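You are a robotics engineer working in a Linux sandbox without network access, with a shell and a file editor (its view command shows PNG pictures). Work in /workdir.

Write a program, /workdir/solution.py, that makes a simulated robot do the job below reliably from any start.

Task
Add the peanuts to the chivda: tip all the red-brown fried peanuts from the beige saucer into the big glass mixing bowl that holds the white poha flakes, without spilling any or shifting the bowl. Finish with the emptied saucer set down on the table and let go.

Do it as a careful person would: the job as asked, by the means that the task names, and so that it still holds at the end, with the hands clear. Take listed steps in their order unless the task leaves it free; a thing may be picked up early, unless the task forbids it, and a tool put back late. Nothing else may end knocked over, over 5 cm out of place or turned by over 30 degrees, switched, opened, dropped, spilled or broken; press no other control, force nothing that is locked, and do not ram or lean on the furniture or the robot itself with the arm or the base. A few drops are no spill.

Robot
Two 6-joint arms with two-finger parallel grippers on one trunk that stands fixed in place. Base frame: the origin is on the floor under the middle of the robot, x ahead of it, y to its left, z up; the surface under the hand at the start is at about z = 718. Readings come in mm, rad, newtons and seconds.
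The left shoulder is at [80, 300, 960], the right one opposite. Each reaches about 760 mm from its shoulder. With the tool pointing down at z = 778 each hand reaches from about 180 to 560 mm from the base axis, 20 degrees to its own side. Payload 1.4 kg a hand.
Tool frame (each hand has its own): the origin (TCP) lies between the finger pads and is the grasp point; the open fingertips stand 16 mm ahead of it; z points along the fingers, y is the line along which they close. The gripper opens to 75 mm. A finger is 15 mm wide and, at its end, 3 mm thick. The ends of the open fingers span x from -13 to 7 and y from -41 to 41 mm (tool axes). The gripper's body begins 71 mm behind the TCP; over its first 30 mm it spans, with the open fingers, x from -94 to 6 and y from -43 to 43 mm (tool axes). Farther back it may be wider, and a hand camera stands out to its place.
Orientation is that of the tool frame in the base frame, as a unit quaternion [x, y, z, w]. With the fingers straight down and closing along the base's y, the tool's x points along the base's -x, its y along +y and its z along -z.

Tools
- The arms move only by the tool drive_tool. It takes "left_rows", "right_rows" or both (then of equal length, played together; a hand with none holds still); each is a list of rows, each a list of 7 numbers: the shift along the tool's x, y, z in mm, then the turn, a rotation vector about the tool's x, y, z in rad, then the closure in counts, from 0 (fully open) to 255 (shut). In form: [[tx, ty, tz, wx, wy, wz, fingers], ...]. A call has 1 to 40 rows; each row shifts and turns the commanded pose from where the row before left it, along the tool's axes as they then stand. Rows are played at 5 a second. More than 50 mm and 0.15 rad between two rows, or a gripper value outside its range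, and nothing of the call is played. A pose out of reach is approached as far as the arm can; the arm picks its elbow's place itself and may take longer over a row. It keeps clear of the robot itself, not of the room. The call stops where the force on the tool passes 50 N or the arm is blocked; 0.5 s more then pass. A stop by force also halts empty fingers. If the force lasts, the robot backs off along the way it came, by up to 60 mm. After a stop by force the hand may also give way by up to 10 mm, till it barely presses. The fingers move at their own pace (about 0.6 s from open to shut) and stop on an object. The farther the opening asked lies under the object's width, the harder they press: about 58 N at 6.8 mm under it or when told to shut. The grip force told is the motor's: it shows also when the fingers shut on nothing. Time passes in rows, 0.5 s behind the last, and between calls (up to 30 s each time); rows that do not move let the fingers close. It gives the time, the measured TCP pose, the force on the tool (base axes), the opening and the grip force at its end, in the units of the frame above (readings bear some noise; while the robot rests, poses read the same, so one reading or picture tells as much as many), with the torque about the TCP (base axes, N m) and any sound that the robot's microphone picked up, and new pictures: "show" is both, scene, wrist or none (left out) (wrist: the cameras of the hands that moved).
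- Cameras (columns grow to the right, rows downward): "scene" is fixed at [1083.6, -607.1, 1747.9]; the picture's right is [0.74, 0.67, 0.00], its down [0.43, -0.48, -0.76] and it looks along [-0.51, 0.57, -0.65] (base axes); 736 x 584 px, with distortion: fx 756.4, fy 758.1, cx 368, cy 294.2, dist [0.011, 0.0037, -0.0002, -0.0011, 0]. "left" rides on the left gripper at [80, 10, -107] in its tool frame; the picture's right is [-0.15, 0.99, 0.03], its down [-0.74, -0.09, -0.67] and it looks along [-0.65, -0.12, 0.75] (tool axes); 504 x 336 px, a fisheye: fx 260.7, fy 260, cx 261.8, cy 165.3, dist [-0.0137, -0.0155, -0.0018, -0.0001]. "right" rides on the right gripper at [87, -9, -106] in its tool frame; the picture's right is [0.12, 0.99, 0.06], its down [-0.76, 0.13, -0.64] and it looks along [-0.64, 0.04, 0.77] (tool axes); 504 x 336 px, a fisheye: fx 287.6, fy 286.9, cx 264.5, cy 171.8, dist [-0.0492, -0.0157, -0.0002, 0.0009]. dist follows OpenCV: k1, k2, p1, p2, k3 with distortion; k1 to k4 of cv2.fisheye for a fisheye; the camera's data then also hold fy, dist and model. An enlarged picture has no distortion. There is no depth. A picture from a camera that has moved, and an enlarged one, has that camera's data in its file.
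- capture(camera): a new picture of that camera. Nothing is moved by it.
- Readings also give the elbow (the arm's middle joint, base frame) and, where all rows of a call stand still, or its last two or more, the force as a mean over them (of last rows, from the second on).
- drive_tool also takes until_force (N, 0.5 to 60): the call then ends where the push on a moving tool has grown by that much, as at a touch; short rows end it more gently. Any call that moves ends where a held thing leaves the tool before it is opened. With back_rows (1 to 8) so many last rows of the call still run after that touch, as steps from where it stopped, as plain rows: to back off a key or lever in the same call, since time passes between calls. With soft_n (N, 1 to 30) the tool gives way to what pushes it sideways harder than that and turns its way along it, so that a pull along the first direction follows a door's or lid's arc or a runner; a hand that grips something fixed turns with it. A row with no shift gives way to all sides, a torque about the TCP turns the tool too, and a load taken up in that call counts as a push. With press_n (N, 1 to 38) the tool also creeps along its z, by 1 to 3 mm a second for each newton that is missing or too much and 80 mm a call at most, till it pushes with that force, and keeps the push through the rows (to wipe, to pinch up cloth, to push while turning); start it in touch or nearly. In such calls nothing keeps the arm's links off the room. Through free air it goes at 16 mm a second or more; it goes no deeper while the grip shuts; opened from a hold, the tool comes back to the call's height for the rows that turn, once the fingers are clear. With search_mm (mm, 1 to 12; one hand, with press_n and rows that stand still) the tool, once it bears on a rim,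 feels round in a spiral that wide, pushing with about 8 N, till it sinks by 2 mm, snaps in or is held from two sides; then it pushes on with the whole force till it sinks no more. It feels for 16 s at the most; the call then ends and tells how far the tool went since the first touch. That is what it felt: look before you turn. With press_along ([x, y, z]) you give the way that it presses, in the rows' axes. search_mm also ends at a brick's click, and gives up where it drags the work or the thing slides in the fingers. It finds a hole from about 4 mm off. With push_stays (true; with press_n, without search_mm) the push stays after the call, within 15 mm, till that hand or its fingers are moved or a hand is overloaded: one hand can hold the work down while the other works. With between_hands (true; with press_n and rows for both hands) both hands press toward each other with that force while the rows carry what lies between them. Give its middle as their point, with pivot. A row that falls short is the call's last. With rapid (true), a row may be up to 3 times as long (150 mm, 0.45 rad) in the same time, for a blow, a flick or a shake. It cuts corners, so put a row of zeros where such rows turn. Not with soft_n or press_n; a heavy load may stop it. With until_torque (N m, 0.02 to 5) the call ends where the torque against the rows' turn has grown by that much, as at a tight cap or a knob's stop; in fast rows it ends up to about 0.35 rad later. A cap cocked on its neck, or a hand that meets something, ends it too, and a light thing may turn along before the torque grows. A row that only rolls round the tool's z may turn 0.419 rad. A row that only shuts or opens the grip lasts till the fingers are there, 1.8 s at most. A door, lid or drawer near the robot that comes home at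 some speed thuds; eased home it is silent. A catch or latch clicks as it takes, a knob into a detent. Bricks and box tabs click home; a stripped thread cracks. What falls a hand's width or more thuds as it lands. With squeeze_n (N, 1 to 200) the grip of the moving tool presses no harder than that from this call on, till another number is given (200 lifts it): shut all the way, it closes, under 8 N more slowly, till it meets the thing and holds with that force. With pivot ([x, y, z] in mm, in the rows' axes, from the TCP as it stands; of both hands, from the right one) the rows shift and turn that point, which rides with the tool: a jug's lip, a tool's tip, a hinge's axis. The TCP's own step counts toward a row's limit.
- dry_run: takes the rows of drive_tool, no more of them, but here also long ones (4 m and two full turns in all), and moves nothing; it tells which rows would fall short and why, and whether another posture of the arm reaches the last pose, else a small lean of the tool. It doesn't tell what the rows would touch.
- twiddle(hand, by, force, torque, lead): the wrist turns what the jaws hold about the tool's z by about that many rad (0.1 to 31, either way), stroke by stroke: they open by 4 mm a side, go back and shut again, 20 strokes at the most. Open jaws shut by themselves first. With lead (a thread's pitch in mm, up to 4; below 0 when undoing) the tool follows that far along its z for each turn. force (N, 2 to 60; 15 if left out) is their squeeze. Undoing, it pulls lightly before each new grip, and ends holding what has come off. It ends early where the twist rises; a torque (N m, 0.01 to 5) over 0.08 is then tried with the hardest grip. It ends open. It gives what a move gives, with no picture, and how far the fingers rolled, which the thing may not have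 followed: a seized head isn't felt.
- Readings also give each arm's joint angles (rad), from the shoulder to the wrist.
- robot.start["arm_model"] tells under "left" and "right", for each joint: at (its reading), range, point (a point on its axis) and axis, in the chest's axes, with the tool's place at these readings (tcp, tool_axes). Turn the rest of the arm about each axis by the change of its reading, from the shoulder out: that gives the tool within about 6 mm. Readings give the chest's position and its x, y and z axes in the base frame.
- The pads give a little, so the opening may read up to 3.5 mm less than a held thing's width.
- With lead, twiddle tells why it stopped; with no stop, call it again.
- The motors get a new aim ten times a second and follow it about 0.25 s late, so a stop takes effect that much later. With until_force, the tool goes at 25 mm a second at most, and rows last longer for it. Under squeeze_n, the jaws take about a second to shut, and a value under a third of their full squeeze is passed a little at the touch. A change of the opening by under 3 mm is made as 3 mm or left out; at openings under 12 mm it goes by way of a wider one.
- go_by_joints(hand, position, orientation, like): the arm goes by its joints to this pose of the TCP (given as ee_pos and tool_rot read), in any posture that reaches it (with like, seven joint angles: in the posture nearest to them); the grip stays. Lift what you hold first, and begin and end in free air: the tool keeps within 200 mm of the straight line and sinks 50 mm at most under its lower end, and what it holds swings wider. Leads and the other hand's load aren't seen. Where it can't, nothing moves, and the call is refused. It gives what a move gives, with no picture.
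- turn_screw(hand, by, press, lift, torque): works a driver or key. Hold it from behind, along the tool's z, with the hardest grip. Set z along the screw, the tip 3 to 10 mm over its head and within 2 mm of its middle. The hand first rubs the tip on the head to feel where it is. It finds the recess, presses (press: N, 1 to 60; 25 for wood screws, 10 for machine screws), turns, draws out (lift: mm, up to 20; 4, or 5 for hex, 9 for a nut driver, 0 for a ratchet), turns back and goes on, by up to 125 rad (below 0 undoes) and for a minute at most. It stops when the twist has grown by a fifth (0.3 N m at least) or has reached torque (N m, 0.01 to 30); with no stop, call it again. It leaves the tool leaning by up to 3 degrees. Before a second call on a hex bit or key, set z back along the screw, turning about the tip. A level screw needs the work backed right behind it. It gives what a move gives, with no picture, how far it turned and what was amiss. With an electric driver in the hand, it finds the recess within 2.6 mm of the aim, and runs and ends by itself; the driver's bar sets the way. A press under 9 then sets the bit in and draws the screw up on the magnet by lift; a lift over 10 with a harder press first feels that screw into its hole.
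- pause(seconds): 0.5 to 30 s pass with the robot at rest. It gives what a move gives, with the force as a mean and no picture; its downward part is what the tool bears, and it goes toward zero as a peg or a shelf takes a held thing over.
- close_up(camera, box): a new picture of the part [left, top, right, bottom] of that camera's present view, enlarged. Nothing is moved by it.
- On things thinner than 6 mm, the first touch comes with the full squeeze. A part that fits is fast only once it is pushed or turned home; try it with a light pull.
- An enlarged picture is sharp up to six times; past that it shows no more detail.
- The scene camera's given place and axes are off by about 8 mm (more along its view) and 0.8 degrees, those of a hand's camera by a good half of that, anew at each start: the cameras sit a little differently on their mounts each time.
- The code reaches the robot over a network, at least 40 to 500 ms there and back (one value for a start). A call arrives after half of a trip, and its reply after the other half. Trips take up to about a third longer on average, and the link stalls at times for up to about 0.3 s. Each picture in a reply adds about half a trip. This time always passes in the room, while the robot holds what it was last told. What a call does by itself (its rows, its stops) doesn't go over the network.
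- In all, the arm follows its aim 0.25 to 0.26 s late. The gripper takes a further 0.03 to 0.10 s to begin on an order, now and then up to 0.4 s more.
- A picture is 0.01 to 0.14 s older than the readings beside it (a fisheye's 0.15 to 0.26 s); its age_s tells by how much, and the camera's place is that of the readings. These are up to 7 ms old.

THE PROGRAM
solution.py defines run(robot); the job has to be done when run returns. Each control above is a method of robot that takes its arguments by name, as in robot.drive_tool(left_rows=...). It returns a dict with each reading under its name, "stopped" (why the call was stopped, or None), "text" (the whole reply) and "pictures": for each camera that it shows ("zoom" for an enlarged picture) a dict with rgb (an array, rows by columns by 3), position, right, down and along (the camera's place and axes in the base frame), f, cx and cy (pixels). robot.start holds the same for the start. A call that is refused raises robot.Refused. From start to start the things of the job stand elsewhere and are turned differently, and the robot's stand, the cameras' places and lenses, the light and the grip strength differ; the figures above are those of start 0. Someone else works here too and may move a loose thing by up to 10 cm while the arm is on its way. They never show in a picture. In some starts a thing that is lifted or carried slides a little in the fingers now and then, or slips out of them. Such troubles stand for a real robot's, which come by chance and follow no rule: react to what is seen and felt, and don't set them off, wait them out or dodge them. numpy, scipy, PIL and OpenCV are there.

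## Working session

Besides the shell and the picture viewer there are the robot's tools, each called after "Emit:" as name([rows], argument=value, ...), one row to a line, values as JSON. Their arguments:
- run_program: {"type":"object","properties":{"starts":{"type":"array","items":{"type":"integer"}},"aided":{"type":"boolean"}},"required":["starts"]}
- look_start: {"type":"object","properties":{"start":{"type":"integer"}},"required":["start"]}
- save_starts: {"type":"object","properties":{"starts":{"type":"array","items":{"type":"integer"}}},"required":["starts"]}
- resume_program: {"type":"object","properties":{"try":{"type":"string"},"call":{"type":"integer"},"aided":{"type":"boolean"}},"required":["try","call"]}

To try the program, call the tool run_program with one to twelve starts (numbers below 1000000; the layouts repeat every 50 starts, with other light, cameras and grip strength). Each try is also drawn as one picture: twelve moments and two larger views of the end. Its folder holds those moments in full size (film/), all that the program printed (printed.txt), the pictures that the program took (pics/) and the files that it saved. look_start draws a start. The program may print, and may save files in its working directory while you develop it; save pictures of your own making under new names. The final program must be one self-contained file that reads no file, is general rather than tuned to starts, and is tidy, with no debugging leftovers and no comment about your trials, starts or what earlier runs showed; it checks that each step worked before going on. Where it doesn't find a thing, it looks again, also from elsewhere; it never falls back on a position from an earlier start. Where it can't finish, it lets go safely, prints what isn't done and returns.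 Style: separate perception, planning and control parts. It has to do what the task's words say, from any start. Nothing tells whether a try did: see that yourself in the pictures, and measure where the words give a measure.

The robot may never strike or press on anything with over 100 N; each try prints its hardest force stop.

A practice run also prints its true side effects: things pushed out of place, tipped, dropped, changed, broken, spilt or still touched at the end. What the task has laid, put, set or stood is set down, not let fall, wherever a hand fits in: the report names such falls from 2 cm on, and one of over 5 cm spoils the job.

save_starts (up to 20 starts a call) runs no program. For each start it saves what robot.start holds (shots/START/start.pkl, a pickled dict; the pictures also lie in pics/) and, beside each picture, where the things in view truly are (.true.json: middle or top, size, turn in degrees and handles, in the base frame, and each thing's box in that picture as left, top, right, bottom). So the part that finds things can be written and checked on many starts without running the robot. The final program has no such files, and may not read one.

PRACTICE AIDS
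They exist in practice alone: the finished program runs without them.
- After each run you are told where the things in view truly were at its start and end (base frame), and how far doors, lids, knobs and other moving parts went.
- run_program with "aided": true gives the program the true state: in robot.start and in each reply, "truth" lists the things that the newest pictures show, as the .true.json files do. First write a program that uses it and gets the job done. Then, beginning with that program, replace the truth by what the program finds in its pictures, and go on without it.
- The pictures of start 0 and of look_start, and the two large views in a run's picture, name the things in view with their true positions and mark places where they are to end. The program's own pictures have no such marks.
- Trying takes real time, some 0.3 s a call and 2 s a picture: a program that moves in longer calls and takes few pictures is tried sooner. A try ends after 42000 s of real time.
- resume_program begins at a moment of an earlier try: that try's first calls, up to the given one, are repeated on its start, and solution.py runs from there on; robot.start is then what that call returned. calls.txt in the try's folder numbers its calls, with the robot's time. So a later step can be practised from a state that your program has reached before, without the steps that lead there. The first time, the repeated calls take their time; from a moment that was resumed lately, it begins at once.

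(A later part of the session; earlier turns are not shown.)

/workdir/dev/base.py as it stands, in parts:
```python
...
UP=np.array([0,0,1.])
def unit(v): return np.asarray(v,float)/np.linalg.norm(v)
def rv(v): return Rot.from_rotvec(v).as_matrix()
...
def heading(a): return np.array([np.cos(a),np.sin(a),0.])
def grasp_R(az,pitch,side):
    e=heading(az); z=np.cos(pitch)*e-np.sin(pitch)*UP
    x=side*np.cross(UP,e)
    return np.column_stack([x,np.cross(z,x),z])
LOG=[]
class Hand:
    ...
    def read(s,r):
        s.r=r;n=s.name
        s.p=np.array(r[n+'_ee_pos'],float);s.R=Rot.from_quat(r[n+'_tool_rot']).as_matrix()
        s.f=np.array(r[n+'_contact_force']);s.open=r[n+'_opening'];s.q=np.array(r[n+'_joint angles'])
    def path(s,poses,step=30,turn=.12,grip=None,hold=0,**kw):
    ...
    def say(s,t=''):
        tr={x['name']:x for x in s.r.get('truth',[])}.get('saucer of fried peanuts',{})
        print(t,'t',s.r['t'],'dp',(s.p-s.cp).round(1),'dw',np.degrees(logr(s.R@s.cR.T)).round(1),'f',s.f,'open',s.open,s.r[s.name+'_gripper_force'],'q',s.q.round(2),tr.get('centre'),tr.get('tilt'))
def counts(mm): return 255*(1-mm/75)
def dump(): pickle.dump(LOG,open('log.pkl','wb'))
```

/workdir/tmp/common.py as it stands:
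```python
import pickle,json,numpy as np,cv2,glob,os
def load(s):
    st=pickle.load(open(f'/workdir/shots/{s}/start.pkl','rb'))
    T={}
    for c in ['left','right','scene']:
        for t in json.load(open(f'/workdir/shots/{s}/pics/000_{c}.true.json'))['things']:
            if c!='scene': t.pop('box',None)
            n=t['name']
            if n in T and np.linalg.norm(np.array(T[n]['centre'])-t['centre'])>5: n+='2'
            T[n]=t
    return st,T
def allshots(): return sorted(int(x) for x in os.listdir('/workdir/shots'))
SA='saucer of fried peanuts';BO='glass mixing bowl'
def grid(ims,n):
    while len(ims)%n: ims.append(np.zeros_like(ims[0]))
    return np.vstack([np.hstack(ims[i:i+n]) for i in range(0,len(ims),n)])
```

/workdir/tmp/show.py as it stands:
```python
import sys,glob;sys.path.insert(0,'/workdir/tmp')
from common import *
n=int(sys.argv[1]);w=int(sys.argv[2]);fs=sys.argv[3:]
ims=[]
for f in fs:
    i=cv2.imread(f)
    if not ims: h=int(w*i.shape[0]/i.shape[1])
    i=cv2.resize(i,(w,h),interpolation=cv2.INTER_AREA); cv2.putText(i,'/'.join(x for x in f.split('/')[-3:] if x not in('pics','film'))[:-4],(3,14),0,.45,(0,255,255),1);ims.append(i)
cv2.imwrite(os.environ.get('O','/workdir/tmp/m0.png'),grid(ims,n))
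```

View /workdir/tmp/m0.png

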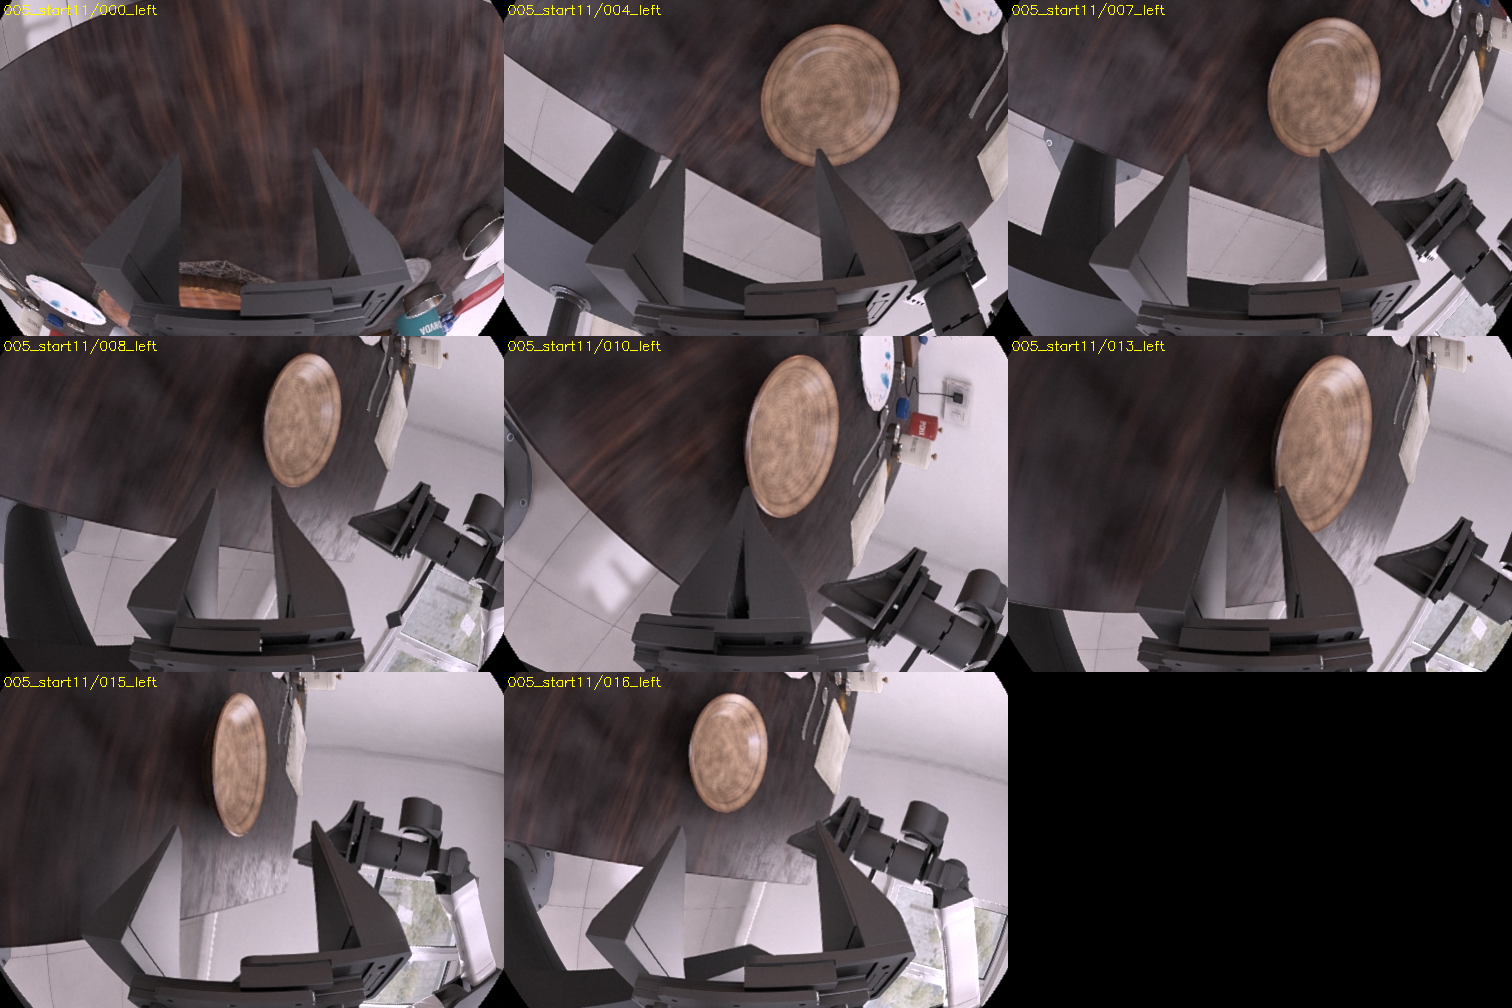

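View /workdir/tmp/m1.png

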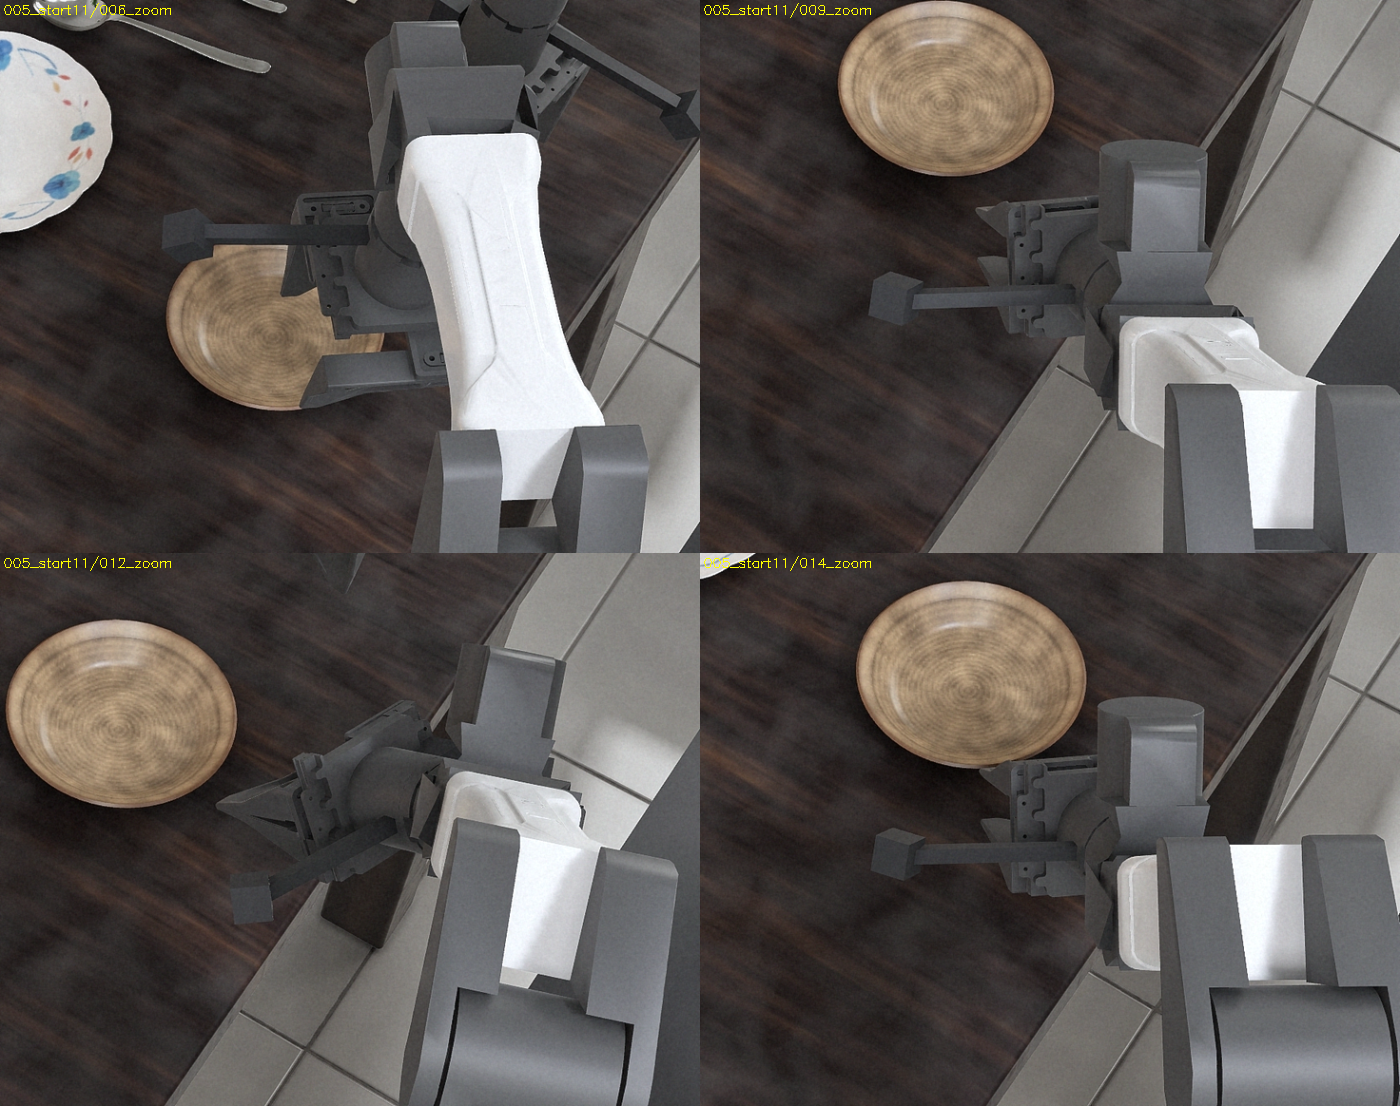

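```bash
cd /workdir; cat > dev/cam.py <<'E'
from scipy.optimize import least_squares
from scipy.ndimage import map_coordinates, gaussian_filter1d
class View:
    def __init__(s,p):
        s.rgb=np.asarray(p['rgb'],np.uint8);s.pos=np.array(p['position'],float)
        s.R=Rot.from_matrix(np.column_stack([p['right'],p['down'],p['along']])).as_matrix()
        s.f=np.array([p['f'],p.get('fy',p['f'])],float);s.c=np.array([p['cx'],p['cy']],float)
        s.model=p.get('model');s.dist=np.array(p.get('dist',[0]*5),float)
    def local(s,P): return (P-s.pos)@s.R
    def pix(s,L):
        if s.model=='fisheye':
            r=np.hypot(L[...,0],L[...,1])+1e-9;t=np.arctan2(r,L[...,2]);k=s.dist;t2=np.minimum(t,1.4)**2
            xy=L[...,:2]*(t*(1+t2*(k[0]+t2*(k[1]+t2*(k[2]+t2*k[3]))))/r)[...,None]
        else:
            z=np.maximum(L[...,2],1);x=L[...,0]/z;y=L[...,1]/z;k1,k2,p1,p2,k3=s.dist;r2=np.minimum(x*x+y*y,1)
            g=1+r2*(k1+r2*(k2+r2*k3))
            xy=np.stack([x*g+2*p1*x*y+p2*(r2+2*x*x),y*g+p1*(r2+2*y*y)+2*p2*x*y],-1)
        return xy*s.f+s.c
    def project(s,P): return s.pix(s.local(P))
def circle(c,n,r,N=120):
    a=unit(np.cross(n,[.3,.9,.2]));b=np.cross(n,a);t=np.arange(N)*2*np.pi/N
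    return c+r*(np.cos(t)[:,None]*a+np.sin(t)[:,None]*b)
def normals(uv):
    t=np.roll(uv,-1,0)-np.roll(uv,1,0);n=np.stack([t[:,1],-t[:,0]],1);n/=np.linalg.norm(n,axis=1)[:,None]
    return n*np.sign(np.sum(n*(uv-uv.mean(0))))
def fit_saucer(v,c,n,r,spans=(30,12,5,3)):
    im=v.rgb.astype(np.float32);F=np.clip(2*im[...,0]-1.5*im[...,2],0,None)
    a=unit(np.cross(n,[.3,.9,.2]));b=np.cross(n,a);x=np.zeros(5)
    mod=lambda x:v.project(circle(c+x[:3],unit(n+x[3]*a+x[4]*b),r))
    for span in spans:
        uv=mod(x);nn=normals(uv);s=np.arange(-span,span+.1,.5)
        Q=uv[:,None]+s[None,:,None]*nn[:,None]
        G=-gaussian_filter1d(map_coordinates(F,[Q[...,1],Q[...,0]],order=1,mode='nearest'),2,axis=1,order=1,mode='nearest')
        k=G.argmax(1);E=Q[np.arange(len(k)),k];w=G.max(1)>.3*np.median(G.max(1))
        x=least_squares(lambda x:np.r_[np.sum((mod(x)-E)*nn,1)[w],x[3:]*3],x,loss='cauchy',f_scale=max(.5,span/8),x_scale=[1,1,1,.01,.01]).x
    res=np.sum((mod(x)-E)*nn,1)
    return c+x[:3],unit(n+x[3]*a+x[4]*b),np.mean(w&(abs(res)<1)),mod(x)
E
cat > tmp/a1.py <<'E'
import sys
exec(open('/workdir/dev/base.py').read());exec(open('/workdir/dev/cam.py').read())
from common import *
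L=pickle.load(open(sys.argv[1]+'/log.pkl','rb'));ims=[]
for e in L[1:]:
    r=e['r'];h=e['hand']
    if h not in r.get('pictures',{}):continue
    v=View(r['pictures'][h]);S={t['name']:t for t in r['truth']}[SA]
    c=np.array(S['centre']);c[2]=S['foot_top_z'][1]-1;R=S['size'][0]/2
    c2,n2,q,uv=fit_saucer(v,c,UP,R)
    Rt=Rot.from_quat(r[h+'_tool_rot']).as_matrix()
    print((c2-c).round(1),np.degrees(n2[:2]).round(1),q,((v.pos-r[h+'_ee_pos'])@Rt).round(1))
    im=v.rgb[:,:,::-1].copy()
    for p in uv: cv2.circle(im,tuple(map(int,p.round())),0,(0,255,0))
    for p in v.project(circle(c,UP,R)): cv2.circle(im,tuple(map(int,p.round())),0,(0,0,255))
    o=r[h+'_opening']/2
    for P in [(0,0,0),(0,o,0),(0,-o,0),(7,o,16),(-13,o,16),(7,-o,16),(-13,-o,16)]:
        cv2.circle(im,tuple(map(int,v.project(r[h+'_ee_pos']+Rt@P).round())),1,(255,255,0))
    ims.append(cv2.resize(im[:230,150:420],None,fx=1.6,fy=1.6))
cv2.imwrite('/workdir/tmp/m0.png',grid(ims,4))
E
cd tmp; python3 a1.py ../runs/005_start11
```

```text
[ -7.7 -15.4   4.8] [0.6 4.9] 0.9583333333333334 [  80.1    7.7 -104.1]
[ -7.6 -16.3   9.2] [0.8 5. ] 0.975 [  80.2    7.7 -103.8]
[ -8.9 -16.7  12.9] [0.6 5.1] 1.0 [  80.4    7.8 -103.9]
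[ -7.4 -15.6   1.3] [1.  5.4] 1.0 [  80.2    7.9 -104. ]
[ -5.5 -12.4   9.9] [0.5 5.7] 0.8333333333333334 [  80.     7.7 -104.1]
[-11.5 -15.9  14.4] [0.2 4.8] 1.0 [  80.4    7.8 -103.9]
[ -9.8 -22.2  14.2] [0.5 5. ] 1.0 [  80.2    8.  -103.9]
```

View /workdir/tmp/m0.png

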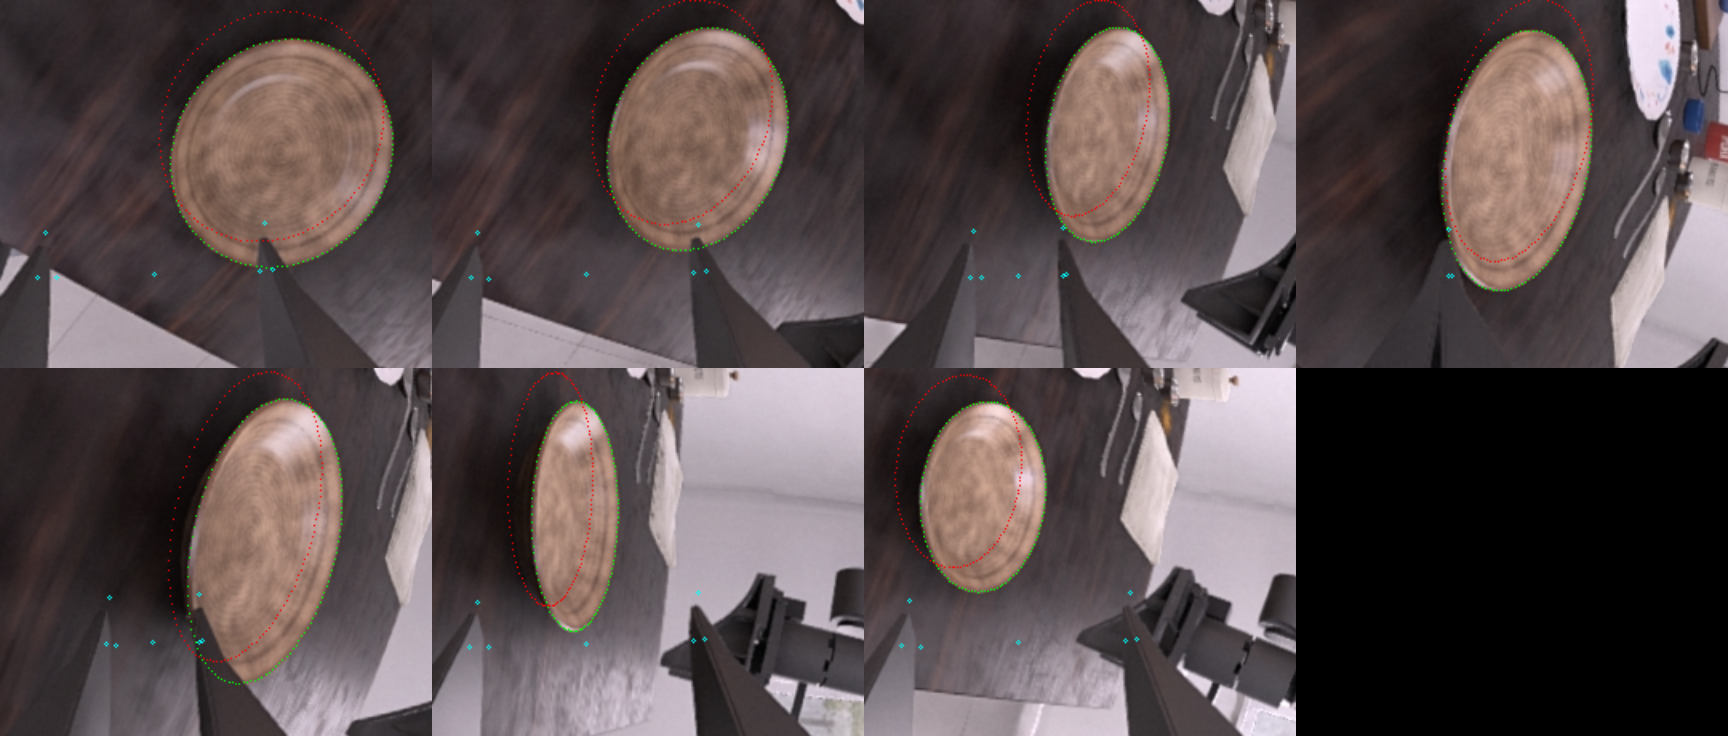

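```bash
cd /workdir; cat > dev/e2.py <<'E'
def between(a,b):
    w=np.cross(a,b);return rv(w/max(np.linalg.norm(w),1e-9)*np.arctan2(np.linalg.norm(w),a@b))
def run(robot):
    T={t['name']:t for t in robot.start['truth']}
    S=T['saucer of fried peanuts'];c=np.array(S['centre']);c[2]=S['foot_top_z'][1]-1;r=S['size'][0]/2
    B=T['glass mixing bowl'];b=np.array(B['centre']);b[2]=B['foot_top_z'][1]
    h=Hand(robot,'left');o=Hand(robot,'right')
    o.path([(o.cp+[0,0,100],o.cR),(np.array([280,-480,1000.]),rv(-.7*UP)@o.cR)],step=45)
    LOG.append(dict(r=robot.start,hand='left'))
    az=np.arctan2(c[1]-300,c[0]-60)
    def zoom(P,w):
        p=robot.start['pictures']['scene'];d=P-p['position']
        z=d@p['along']; u=p['cx']+p['f']*(d@p['right'])/z; v=p['cy']+p['f']*(d@p['down'])/z
        w=w*p['f']/z
        u=np.clip(u,w,736-w);v=np.clip(v,.8*w,584-.8*w)
        robot.close_up(camera='scene',box=[int(u-w),int(v-.8*w),int(u+w),int(v+.8*w)])
    h.path([(h.cp+[0,0,60],h.cR)]);h.say()
    R0=grasp_R(az,np.radians(38),1)
    cs,n=c,UP
    for back,up in [(110,30),(45,0),(24,0),(22,0),(-4,0)]:
        E=between(UP,n);R=E@R0
        P=cs-r*E@heading(az)-back*R[:,2]+up*UP
        if back<23: P=P+off
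        h.path([(P,R)],grip=counts(24),hold=1,show='wrist',step=30 if back>40 else 8);h.say(str(back))
        off=h.cp-h.p
        cs,n,q,_=fit_saucer(View(h.r['pictures']['left']),cs,n,r,spans=(30,12,5,3) if back>100 else (10,5,3));print(cs,n,q,'rim in tool',((cs-r*between(UP,n)@heading(az)-h.p)@h.R).round(1))
    zoom(c,110)
    def inhand():
        nonlocal ct,nt
        c2,n2,q,_=fit_saucer(View(h.r['pictures']['left']),h.p+h.R@ct,h.R@nt,r,spans=(20,10,5,3))
        ct=(c2-h.p)@h.R;nt=n2@h.R;print('  in hand',ct.round(1),nt.round(3),np.degrees(np.arcsin(nt[2])).round(1),q)
    ct=(cs-h.p)@h.R;nt=n@h.R
    for g in (16,10): h.path([],grip=counts(g),hold=1)
    h.path([],grip=255,hold=3,show='wrist');h.say('closed');inhand()
    G=(h.cp,h.cR)
    h.path([(h.cp+40*UP,h.cR)],step=8,hold=1,show='wrist');h.say('lift');inhand()
    zoom(c+30*UP,120)
    E=between(UP,n)
    Rl=between(R0@nt,UP)@R0
    bz=np.arctan2(b[1]-300,b[0]-60)+.2
    Rl=rv((bz-az)*UP)@Rl
    d=heading(bz+np.radians(95));ax=np.cross(UP,d)
    shift=cs-c
    def pose(th,hi,sh=20):
        Tt=rv(ax*np.radians(th));R=E@Tt@Rl
        lip=b+shift+hi*UP-sh*d
        return lip-E@Tt@(r*d)-R@ct,R
    P,R=pose(0,65,-40)
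    h.path([(np.r_[h.cp[:2],P[2]],h.cR),(P,R)],step=18,turn=.06,hold=1,show='wrist');h.say('over');inhand()
    S={t['name']:t for t in h.r['truth']}['saucer of fried peanuts']
    shift=h.p+h.R@ct-(np.array(S['centre'])+13*UP);print('shift',shift,cs-c)
    zoom(b,170)
    for th,hi,sh in [(20,35,0),(30,25,15),(40,20,20),(50,15,20),(60,12,20),(70,10,18),(80,10,15),(90,10,15)]:
        h.path([pose(th,hi,sh)],step=10,turn=.025,hold=2,show='wrist');h.say(str(th));inhand()
        if th in(40,60,90):zoom(b,170)
    h.path([pose(60,20),pose(30,35,10),pose(0,65,-40),(np.r_[G[0][:2],P[2]],G[1]),(G[0]+25*UP,G[1])]);h.say()
    h.path([G],step=5);h.say()
    h.path([],grip=counts(24),hold=3);h.say()
    h.path([(G[0]-50*G[1][:,2],G[1])],step=10,show='both');h.say()
    dump()
E
cat dev/base.py dev/cam.py dev/e2.py > solution.py
```

```text
(no output)
```

Emit:
run_program(starts=[23,0], aided=true)

```text
start 23: the program ran to its end; ended at 64 s after 30 calls; force stops 0; side effects: none; picture: runs/006_start23/film.png
truly, at the start (base frame, mm): saucer of fried peanuts middle [332.0, -46.0, 840.0], turned 147.0 degrees; glass mixing bowl middle [688.0, 68.0, 897.0], turned 97.0 degrees; saucer of chana dal middle [583.0, 417.0, 837.0], turned -55.0 degrees; teaspoon middle [554.0, -448.0, 833.0], turned -1.0 degrees; spoon middle [605.0, -386.0, 834.0], turned 2.0 degrees; flowered plate middle [631.0, -187.0, 838.0], turned -64.0 degrees; steel snack bowl middle [505.0, 544.0, 848.0], turned -79.0 degrees; napkin middle [575.0, -579.0, 827.0], its own corners [[473.0, -470.0, 826.0], [472.0, -477.0, 827.0], [480.0, -475.0, 828.0], [484.0, -472.0, 830.0]], 26% lying open; salt cup middle [735.0, -333.0, 837.0], turned -90.0 degrees; round wooden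 board middle [687.0, 97.0, 839.0], turned -92.0 degrees; steel snack bowl middle [696.0, 522.0, 848.0], turned -94.0 degrees; openwork place mat middle [710.0, 99.0, 826.0], turned -92.0 degrees; chilli cup middle [793.0, -273.0, 837.0], turned -109.0 degrees; artificial fir tree middle [818.0, 259.0, 917.0], turned -92.0 degrees; artificial spider plant middle [796.0, -125.0, 927.0], turned -92.0 degrees
truly, at the end (base frame, mm): saucer of fried peanuts middle [337.0, -58.0, 840.0], turned 143.0 degrees; glass mixing bowl middle [688.0, 68.0, 897.0], turned 97.0 degrees; teaspoon middle [554.0, -448.0, 833.0], turned -1.0 degrees; napkin middle [575.0, -579.0, 827.0], its own corners [[473.0, -470.0, 826.0], [472.0, -477.0, 827.0], [480.0, -475.0, 828.0], [484.0, -472.0, 830.0]], 26% lying open; spoon middle [605.0, -386.0, 834.0], turned 2.0 degrees; flowered plate middle [631.0, -187.0, 838.0], turned -64.0 degrees; round wooden board middle [687.0, 97.0, 839.0], turned -92.0 degrees
 ] -41.3 0.36666666666666664
shift [-9.23994026 12.04756595 16.71673582] [-0.51198527 -6.90506974 -2.85551789]
20 t 32.5 dp [ -8.4   4.9 -31.4] dw [ 2.6  4.6 -0.1] f [ 8.2 -4.9 -0.9] open 4.0 57.1 q [ 0.52  0.97  0.    0.55  0.91  1.5  -1.02] [677.0, -2.0, 960.0] 21
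  in hand [-2.4 44.5 30.9] [ 0.007  0.703 -0.711] -45.4 0.38333333333333336
30 t 35.0 dp [ -8.9   4.1 -32.2] dw [ 2.5  5.1 -0.1] f [ 4.4 -2.4 -0.8] open 4.0 56.9 q [ 0.48  0.86  0.    0.78  0.72  1.38 -0.92] [677.0, -7.0, 963.0] 30
  in hand [-4.9 52.7 57.4] [ 0.013  0.634 -0.773] -50.6 0.425
40 t 37.6 dp [ -8.3   3.2 -31.8] dw [2.2 5.3 0.3] f [ 5.8 -3.6  1.2] open 4.0 56.9 q [ 0.43  0.63  0.    1.17  0.46  1.25 -0.81] [657.0, 8.0, 979.0] 40
  in hand [-5.  51.1 53.3] [-0.014  0.684 -0.73 ] -46.9 0.625
50 t 40.5 dp [ -7.2   3.  -32.9] dw [2.  5.2 0.4] f [ 6.  -2.7 -0.9] open 4.0 57.4 q [ 0.38  0.59  0.    1.32  0.24  1.12 -0.68] [664.0, 14.0, 980.0] 50
  in hand [-3.8 48.5 47.9] [-0.033  0.685 -0.728] -46.7 0.5583333333333333
60 t 43.0 dp [ -6.    3.2 -32. ] dw [1.8 5.6 0.4] f [ 5.  -1.9 -0.7] open 4.0 56.6 q [ 0.32  0.57  0.    1.43  0.03  1.01 -0.53] [672.0, 21.0, 986.0] 61
  in hand [-4.3 51.1 52.3] [-0.015  0.689 -0.725] -46.5 0.6833333333333333
70 t 45.8 dp [ -4.1   1.1 -32.6] dw [1.3 5.8 0.5] f [ 4.1 -2.6 -2.8] open 4.0 57.0 q [ 0.27  0.54  0.    1.59 -0.25  0.92 -0.34] [671.0, 34.0, 989.0] 71
  in hand [-17.3  52.2  61.7] [-0.028  0.665 -0.747] -48.3 0.48333333333333334
80 t 48.4 dp [ -2.9   0.7 -21.4] dw [0.6 4.8 0.1] f [ 2.2 -1.5 -1. ] open 4.0 57.0 q [ 0.2   0.54  0.    1.76 -0.6   0.83 -0.13] [669.0, 55.0, 994.0] 82
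  in hand [-5.4 51.6 53.2] [-0.02   0.688 -0.725] -46.5 0.6
90 t 51.0 dp [ -1.7  -0.7 -13.2] dw [-0.   3.5 -0.2] f [-0.7 -0.6  1.2] open 4.0 57.3 q [ 0.18  0.59  0.    1.77 -0.88  0.81  0.11] [677.0, 58.0, 1019.0] 93
  in hand [-1.3 51.  48.8] [-0.029  0.699 -0.715] -45.6 0.575
 t 58.2 dp [-5.4  6.5 -8.4] dw [ 1.6  2.  -0.2] f [-2.3 -0.4  3.6] open 4.0 57.2 q [ 1.08  0.08  0.    2.68 -0.5   1.67 -1.41] [331.0, -49.0, 859.0] 8
 t 59.8 dp [-1.7 -0.8  0.3] dw [-0.3  0.7 -0.4] f [-0.6  0.3  4.7] open 4.0 57.0 q [ 1.08  0.21  0.    2.7  -0.69  1.67 -1.41] [335.0, -56.0, 847.0] 10
 t 61.7 dp [-1.6 -1.2  1.1] dw [-0.4  0.7 -0.4] f [-0.2  0.1  0.5] open 23.8 0.1 q [ 1.08  0.2   0.    2.7  -0.69  1.67 -1.42] [337.0, -58.0, 840.0] 0
 t 63.6 dp [ 2.  -3.6  1. ] dw [-0.8 -0.1 -0.3] f [ 3.3 -4.  -2. ] open 23.8 0.0 q [ 1.11 -0.07  0.    2.81 -0.54  1.7  -1.41] [337.0, -58.0, 840.0] 0

start 0: the program ran to its end; ended at 68 s after 30 calls; force stops 0; side effects: spilled 31 ml or g; spilled 31 ml, and the words allow no drop; mixing bowl was pushed out of place; something was spilt; the hand isn't clear of peanut plate; picture: runs/006_start0/film.png
truly, at the start (base frame, mm): saucer of fried peanuts middle [370.0, 54.0, 731.0], turned 52.0 degrees; glass mixing bowl middle [672.0, 216.0, 781.0], turned 95.0 degrees; teaspoon middle [600.0, -271.0, 724.0], turned 2.0 degrees; spoon middle [587.0, -186.0, 726.0], turned -14.0 degrees; saucer of chana dal middle [549.0, 499.0, 728.0], turned -84.0 degrees; napkin middle [667.0, -407.0, 720.0], its own corners [[560.0, -324.0, 718.0], [561.0, -330.0, 720.0], [567.0, -327.0, 721.0], [570.0, -324.0, 722.0]], 26% lying open; round wooden board middle [677.0, 216.0, 730.0], turned -83.0 degrees; steel snack bowl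 middle [449.0, 614.0, 738.0], turned -131.0 degrees; openwork place mat middle [697.0, 221.0, 719.0], turned -83.0 degrees; flowered plate middle [664.0, -47.0, 729.0], turned -55.0 degrees; artificial fir tree middle [773.0, 380.0, 796.0], turned -83.0 degrees; salt cup middle [781.0, -255.0, 729.0], turned -53.0 degrees; steel snack bowl middle [625.0, 630.0, 738.0], turned -50.0 degrees; turmeric cup middle [806.0, -333.0, 729.0], turned -102.0 degrees
truly, at the end (base frame, mm): saucer of fried peanuts middle [392.0, 52.0, 731.0], turned 67.0 degrees; glass mixing bowl middle [671.0, 158.0, 781.0], turned 98.0 degrees; flowered plate middle [664.0, -47.0, 729.0], turned -55.0 degrees; round wooden board middle [677.0, 216.0, 730.0], turned -83.0 degrees; spoon middle [587.0, -186.0, 726.0], turned -14.0 degrees; openwork place mat middle [697.0, 221.0, 719.0], turned -83.0 degrees
247473] [ 12.80528184 -19.40813083 -11.77785547]
20 t 36.6 dp [  2.  137.4 -45.4] dw [-3.5  8.8 17.8] f [ 0.9 -0.5 -0.6] open 4.5 57.6 q [ 0.09  0.82  0.    1.44  0.2   1.59 -0.94] [684.0, 304.0, 814.0] 20
  in hand [-7.2 45.7 45.1] [-0.049  0.67  -0.741] -47.8 0.49166666666666664
30 t 39.1 dp [ -5.9 130.2 -65.7] dw [-3.  12.6 17.3] f [ 5.4 -0.3 -4. ] open 4.5 58.0 q [ 0.08  0.74  0.    1.62  0.08  1.48 -0.83] [660.0, 289.0, 803.0] 29
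  in hand [-10.1  48.   54.8] [-0.028  0.641 -0.767] -50.1 0.38333333333333336
40 t 41.7 dp [ -5.8 126.3 -64.7] dw [-3.4 13.  17.5] f [ 4.8 -0.7 -3.6] open 4.5 58.0 q [ 0.03  0.67  0.    1.77 -0.09  1.37 -0.72] [652.0, 291.0, 809.0] 39
  in hand [-10.1  48.2  55.4] [-0.028  0.647 -0.762] -49.6 0.48333333333333334
50 t 44.5 dp [ -7.2 125.5 -65.2] dw [-3.7 12.9 17.4] f [ 4.2  0.  -4.3] open 4.5 57.6 q [-0.02  0.65  0.    1.88 -0.3   1.25 -0.61] [650.0, 298.0, 811.0] 49
  in hand [-8.8 48.3 54.3] [-0.044  0.657 -0.752] -48.8 0.5583333333333333
60 t 47.1 dp [ -6.7 124.7 -60.1] dw [-3.9 12.5 17.5] f [ 2.7  0.8 -3.1] open 4.5 58.0 q [-0.07  0.65  0.    1.97 -0.51  1.16 -0.47] [651.0, 305.0, 819.0] 58
  in hand [-8.9 48.5 52.2] [-0.065  0.683 -0.727] -46.6 0.6666666666666666
70 t 49.9 dp [ -6.3 124.6 -54.5] dw [-4.3 12.  17.8] f [ 0.9 -0.9 -0.1] open 4.5 57.6 q [-0.12  0.68  0.    2.05 -0.75  1.08 -0.31] [652.0, 314.0, 828.0] 69
  in hand [-9.2 48.1 52. ] [-0.065  0.689 -0.722] -46.2 0.7083333333333334
80 t 52.6 dp [ -7.6 122.2 -52.6] dw [-4.5 11.2 17.6] f [ 0.4 -0.9 -0.1] open 4.5 57.9 q [-0.17  0.74  0.    2.11 -1.03  1.02 -0.13] [650.0, 325.0, 833.0] 79
  in hand [-9.1 49.1 52.2] [-0.068  0.683 -0.727] -46.7 0.75
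90 t 55.2 dp [ -8.9 121.6 -54.8] dw [-4.6 11.6 17.2] f [-0.2 -1.4  0.5] open 4.5 57.6 q [-0.21  0.84  0.    2.13 -1.3   0.99  0.06] [647.0, 333.0, 832.0] 89
  in hand [-8.9 48.5 52.5] [-0.067  0.68  -0.73 ] -46.9 0.7333333333333333
 t 62.5 dp [29.  36.6  5.1] dw [-2.2 10.4 16.5] f [-0.8  2.4  2.9] open 4.2 57.7 q [ 0.93  0.62  0.    2.65 -0.86  1.85 -1.06] [383.0, 61.0, 740.0] 4
 t 64.2 dp [36.7 28.  20.8] dw [-4.7  7.3 17.3] f [-0.1  1.1  5.3] open 4.2 57.9 q [ 0.94  0.73  0.    2.62 -1.    1.89 -1.06] [392.0, 53.0, 735.0] 7
 t 66.1 dp [39.6 27.4 24.1] dw [-5.2  6.4 17.5] f [-0.3  0.8  0.6] open 24.1 0.0 q [ 0.94  0.73  0.    2.62 -1.01  1.9  -1.06] [392.0, 52.0, 731.0] 0
 t 67.5 dp [50.2  9.9  0.5] dw [-4.4  8.3 16.9] f [ 1.7 -0.1 -4.1] open 24.1 0.0 q [ 0.98  0.65  0.    2.69 -0.97  1.9  -1.03] [392.0, 52.0, 731.0] 0
```

```bash
cd /workdir; head -18 runs/006_start23/printed.txt; echo; head -20 runs/006_start0/printed.txt; python3 tmp/show.py 4 440 $(ls runs/006_start23/pics/0*_left.png | tail -12);  O=tmp/m1.png python3 tmp/show.py 4 440 runs/006_start23/pics/0*_zoom.png runs/006_start0/pics/0*_zoom.png
```

```text
 t 3.5 dp [-0.2 -0.5 -5.6] dw [ 0.   0.8 -0.1] f [-3.4 -0.6 -2.6] open 74.9 0.1 q [ 0.01  0.44  0.    1.45  1.26  1.58 -0.  ] [332.0, -46.0, 840.0] 0
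110 t 8.7 dp [0.5 0.5 1. ] dw [0.2 0.2 0.4] f [ 1.4 -1.1  1.4] open 24.4 0.1 q [ 1.2  -0.68  0.    2.74  0.2   1.8  -1.38] [332.0, -46.0, 840.0] 0
[324.60570347 -54.54843419 853.5574797 ] [0.03084133 0.04393828 0.99855808] 1.0 rim in tool [-12.4 -23.8 131.8]
45 t 10.5 dp [-0.4  0.5  3. ] dw [ 0.  -0.3 -0. ] f [-0.8  0.9  3.1] open 24.4 0.1 q [ 1.14 -0.14  0.    2.82 -0.45  1.74 -1.39] [332.0, -46.0, 840.0] 0
[329.41582517 -52.93700941 851.94070668] [0.0298422  0.04913195 0.99834638] 0.8333333333333334 rim in tool [ 4.9 -2.5 49.7]
24 t 12.1 dp [-1.9  2.6 -0.6] dw [0.2 0.  0.1] f [-1.3  0.7  2.3] open 24.4 0.1 q [ 1.11  0.02  0.    2.8  -0.59  1.7  -1.41] [332.0, -46.0, 840.0] 0
[330.96579263 -54.24982186 850.99649498] [0.02481077 0.05246801 0.99831435] 0.7833333333333333 rim in tool [ 0.3  2.6 28.6]
22 t 13.2 dp [-2.3  3.6 -1.5] dw [0.5 0.4 0.2] f [-1.8  1.8  1.4] open 24.4 0.0 q [ 1.1   0.05  0.    2.78 -0.61  1.7  -1.41] [332.0, -46.0, 840.0] 0
[331.41473041 -54.44633795 850.83376332] [0.0251609  0.05341853 0.99825517] 0.7583333333333333 rim in tool [-0.1  1.6 22.8]
-4 t 15.0 dp [-4.9  5.9  0.7] dw [0.4 0.2 0.2] f [-8.   7.2  7.5] open 24.4 0.0 q [ 1.09  0.18  0.    2.72 -0.68  1.69 -1.41] [332.0, -46.0, 840.0] 0
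[331.48801473 -52.90506974 851.14448211] [0.02866063 0.05572305 0.99803482] 0.6833333333333333 rim in tool [ 1.7 -0.1 -1.1]
closed t 19.8 dp [-3.5  3.3 -4.6] dw [ 0.9  0.7 -0.3] f [-1.4  0.8 -0.4] open 5.0 57.0 q [ 1.09  0.22  0.    2.7  -0.69  1.68 -1.42] [324.0, -51.0, 847.0] 10
  in hand [-9.4 46.4 64.9] [-0.149  0.704 -0.694] -44.0 0.43333333333333335
lift t 21.8 dp [ -7.7  10.5 -19.6] dw [ 3.5  2.2 -0.3] f [-0.3  0.  -4.6] open 5.0 56.6 q [ 1.09  0.04  0.    2.66 -0.42  1.68 -1.42] [319.0, -44.0, 868.0] 7
  in hand [-8.3 52.8 47.6] [-0.021  0.639 -0.769] -50.2 0.5666666666666667
over t 28.2 dp [-10.    2.7 -24.2] dw [ 1.1  4.  -0.9] f [-3.5  1.7 -2.9] open 4.0 57.0 q [ 0.54  1.07  0.    0.32  1.16  1.73 -1.21] [670.0, 32.0, 963.0] 9
  in hand [ 3.2 47.8 26.6] [ 0.052  0.75  -0.66 ] -41.3 0.36666666666666664
shift [-9.23994026 12.04756595 16.71673582] [-0.51198527 -6.90506974 -2.85551789]

 t 3.5 dp [-1.1  0.3 -6. ] dw [-0.   0.8  0. ] f [-0.9  0.  -2.6] open 74.9 0.0 q [-0.    0.44  0.    1.45  1.27  1.58 -0.  ] [370.0, 54.0, 731.0] 0
110 t 7.7 dp [21.5 21.1 15.6] dw [-4.2  8.4 17.1] f [ 1.9 -0.8  1.5] open 24.5 0.0 q [ 0.91 -0.47  0.    3.   -0.18  1.87 -1.1 ] [370.0, 54.0, 731.0] 0
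[369.49336889  42.50825648 732.01729465] [ 0.01625653 -0.00484246  0.99985613] 0.8916666666666667 rim in tool [-46.8 -45.6 144. ]
45 t 9.5 dp [20.  27.6 11.3] dw [-4.   8.1 17. ] f [-2.2  0.2  3.7] open 24.5 0.1 q [ 0.86  0.45  0.    2.89 -0.98  1.83 -1.12] [370.0, 54.0, 731.0] 0
[374.32275071  43.58453968 731.94374968] [0.02548499 0.00283391 0.99967119] 0.8083333333333333 rim in tool [-35.1 -12.1  51.7]
24 t 11.1 dp [20.1 33.3 10.2] dw [-3.8  7.9 17.2] f [-0.9  0.   3.2] open 24.5 0.1 q [ 0.81  0.56  0.    2.83 -1.03  1.79 -1.16] [370.0, 54.0, 731.0] 0
[375.86580493  42.42982533 733.01480188] [0.01943551 0.00517703 0.99979771] 0.8416666666666667 rim in tool [-40.7 -13.4  30.4]
22 t 13.2 dp [31.6 28.  16.2] dw [-4.2  8.2 16.7] f [0.7 2.1 1.4] open 24.5 0.2 q [ 0.94  0.6   0.    2.72 -0.95  1.88 -1.06] [374.0, 46.0, 731.0] 0
[379.76397547  33.37731984 732.56546629] [0.01853274 0.01182878 0.99975828] 0.875 rim in tool [-8.4 -8.6 22.9]
-4 t 15.0 dp [30.3 35.9 23.1] dw [-3.3  6.7 17.6] f [-11.3   4.7  15.1] open 24.1 0.1 q [ 0.96  0.71  0.    2.65 -1.    1.92 -1.06] [374.0, 46.0, 731.0] 0
[382.80528184  34.59186917 732.22214453] [0.01778495 0.0126074  0.99976235] 0.7916666666666666 rim in tool [-3.  -1.5  6.1]
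closed t 23.9 dp [34.7 29.2 19. ] dw [-4.1  7.4 16.9] f [ 0.6 -0.8  3. ] open 5.2 57.9 q [ 0.95  0.73  0.    2.62 -1.    1.9  -1.06] [383.0, 48.0, 737.0] 10
  in hand [-11.8  48.4  46.2] [ 0.021  0.68  -0.733] -47.2 0.7416666666666667
lift t 25.8 dp [32.  33.9  3.6] dw [-2.8 10.  16.7] f [ 1.4 -2.7 -6.4] open 5.2 58.3 q [ 0.93  0.55  0.    2.65 -0.8   1.86 -1.06] [380.0, 53.0, 758.0] 9
  in hand [-10.8  47.4  44.7] [ 0.014  0.678 -0.735] -47.3 0.65
over t 32.4 dp [  5.4 128.1 -29.8] dw [-4.9  5.7 16.4] f [-6.3  1.2  1. ] open 4.5 57.9 q [ 0.13  0.85  0.    1.31  0.41  1.79 -1.14] [682.0, 319.0, 837.0] 7
  in hand [-4.5 44.5 22.1] [ 0.03   0.728 -0.685] -43.3 0.375
shift [-5.8173535  -1.61824826  6.78247473] [ 12.80528184 -19.40813083 -11.77785547]
20 t 36.6 dp [  2.  137.4 -45.4] dw [-3.5  8.8 17.8] f [ 0.9 -0.5 -0.6] open 4.5 57.6 q [ 0.09  0.82  0.    1.44  0.2   1.59 -0.94] [684.0, 304.0, 814.0] 20
  in hand [-7.2 45.7 45.1] [-0.049  0.67  -0.741] -47.8 0.49166666666666664
```

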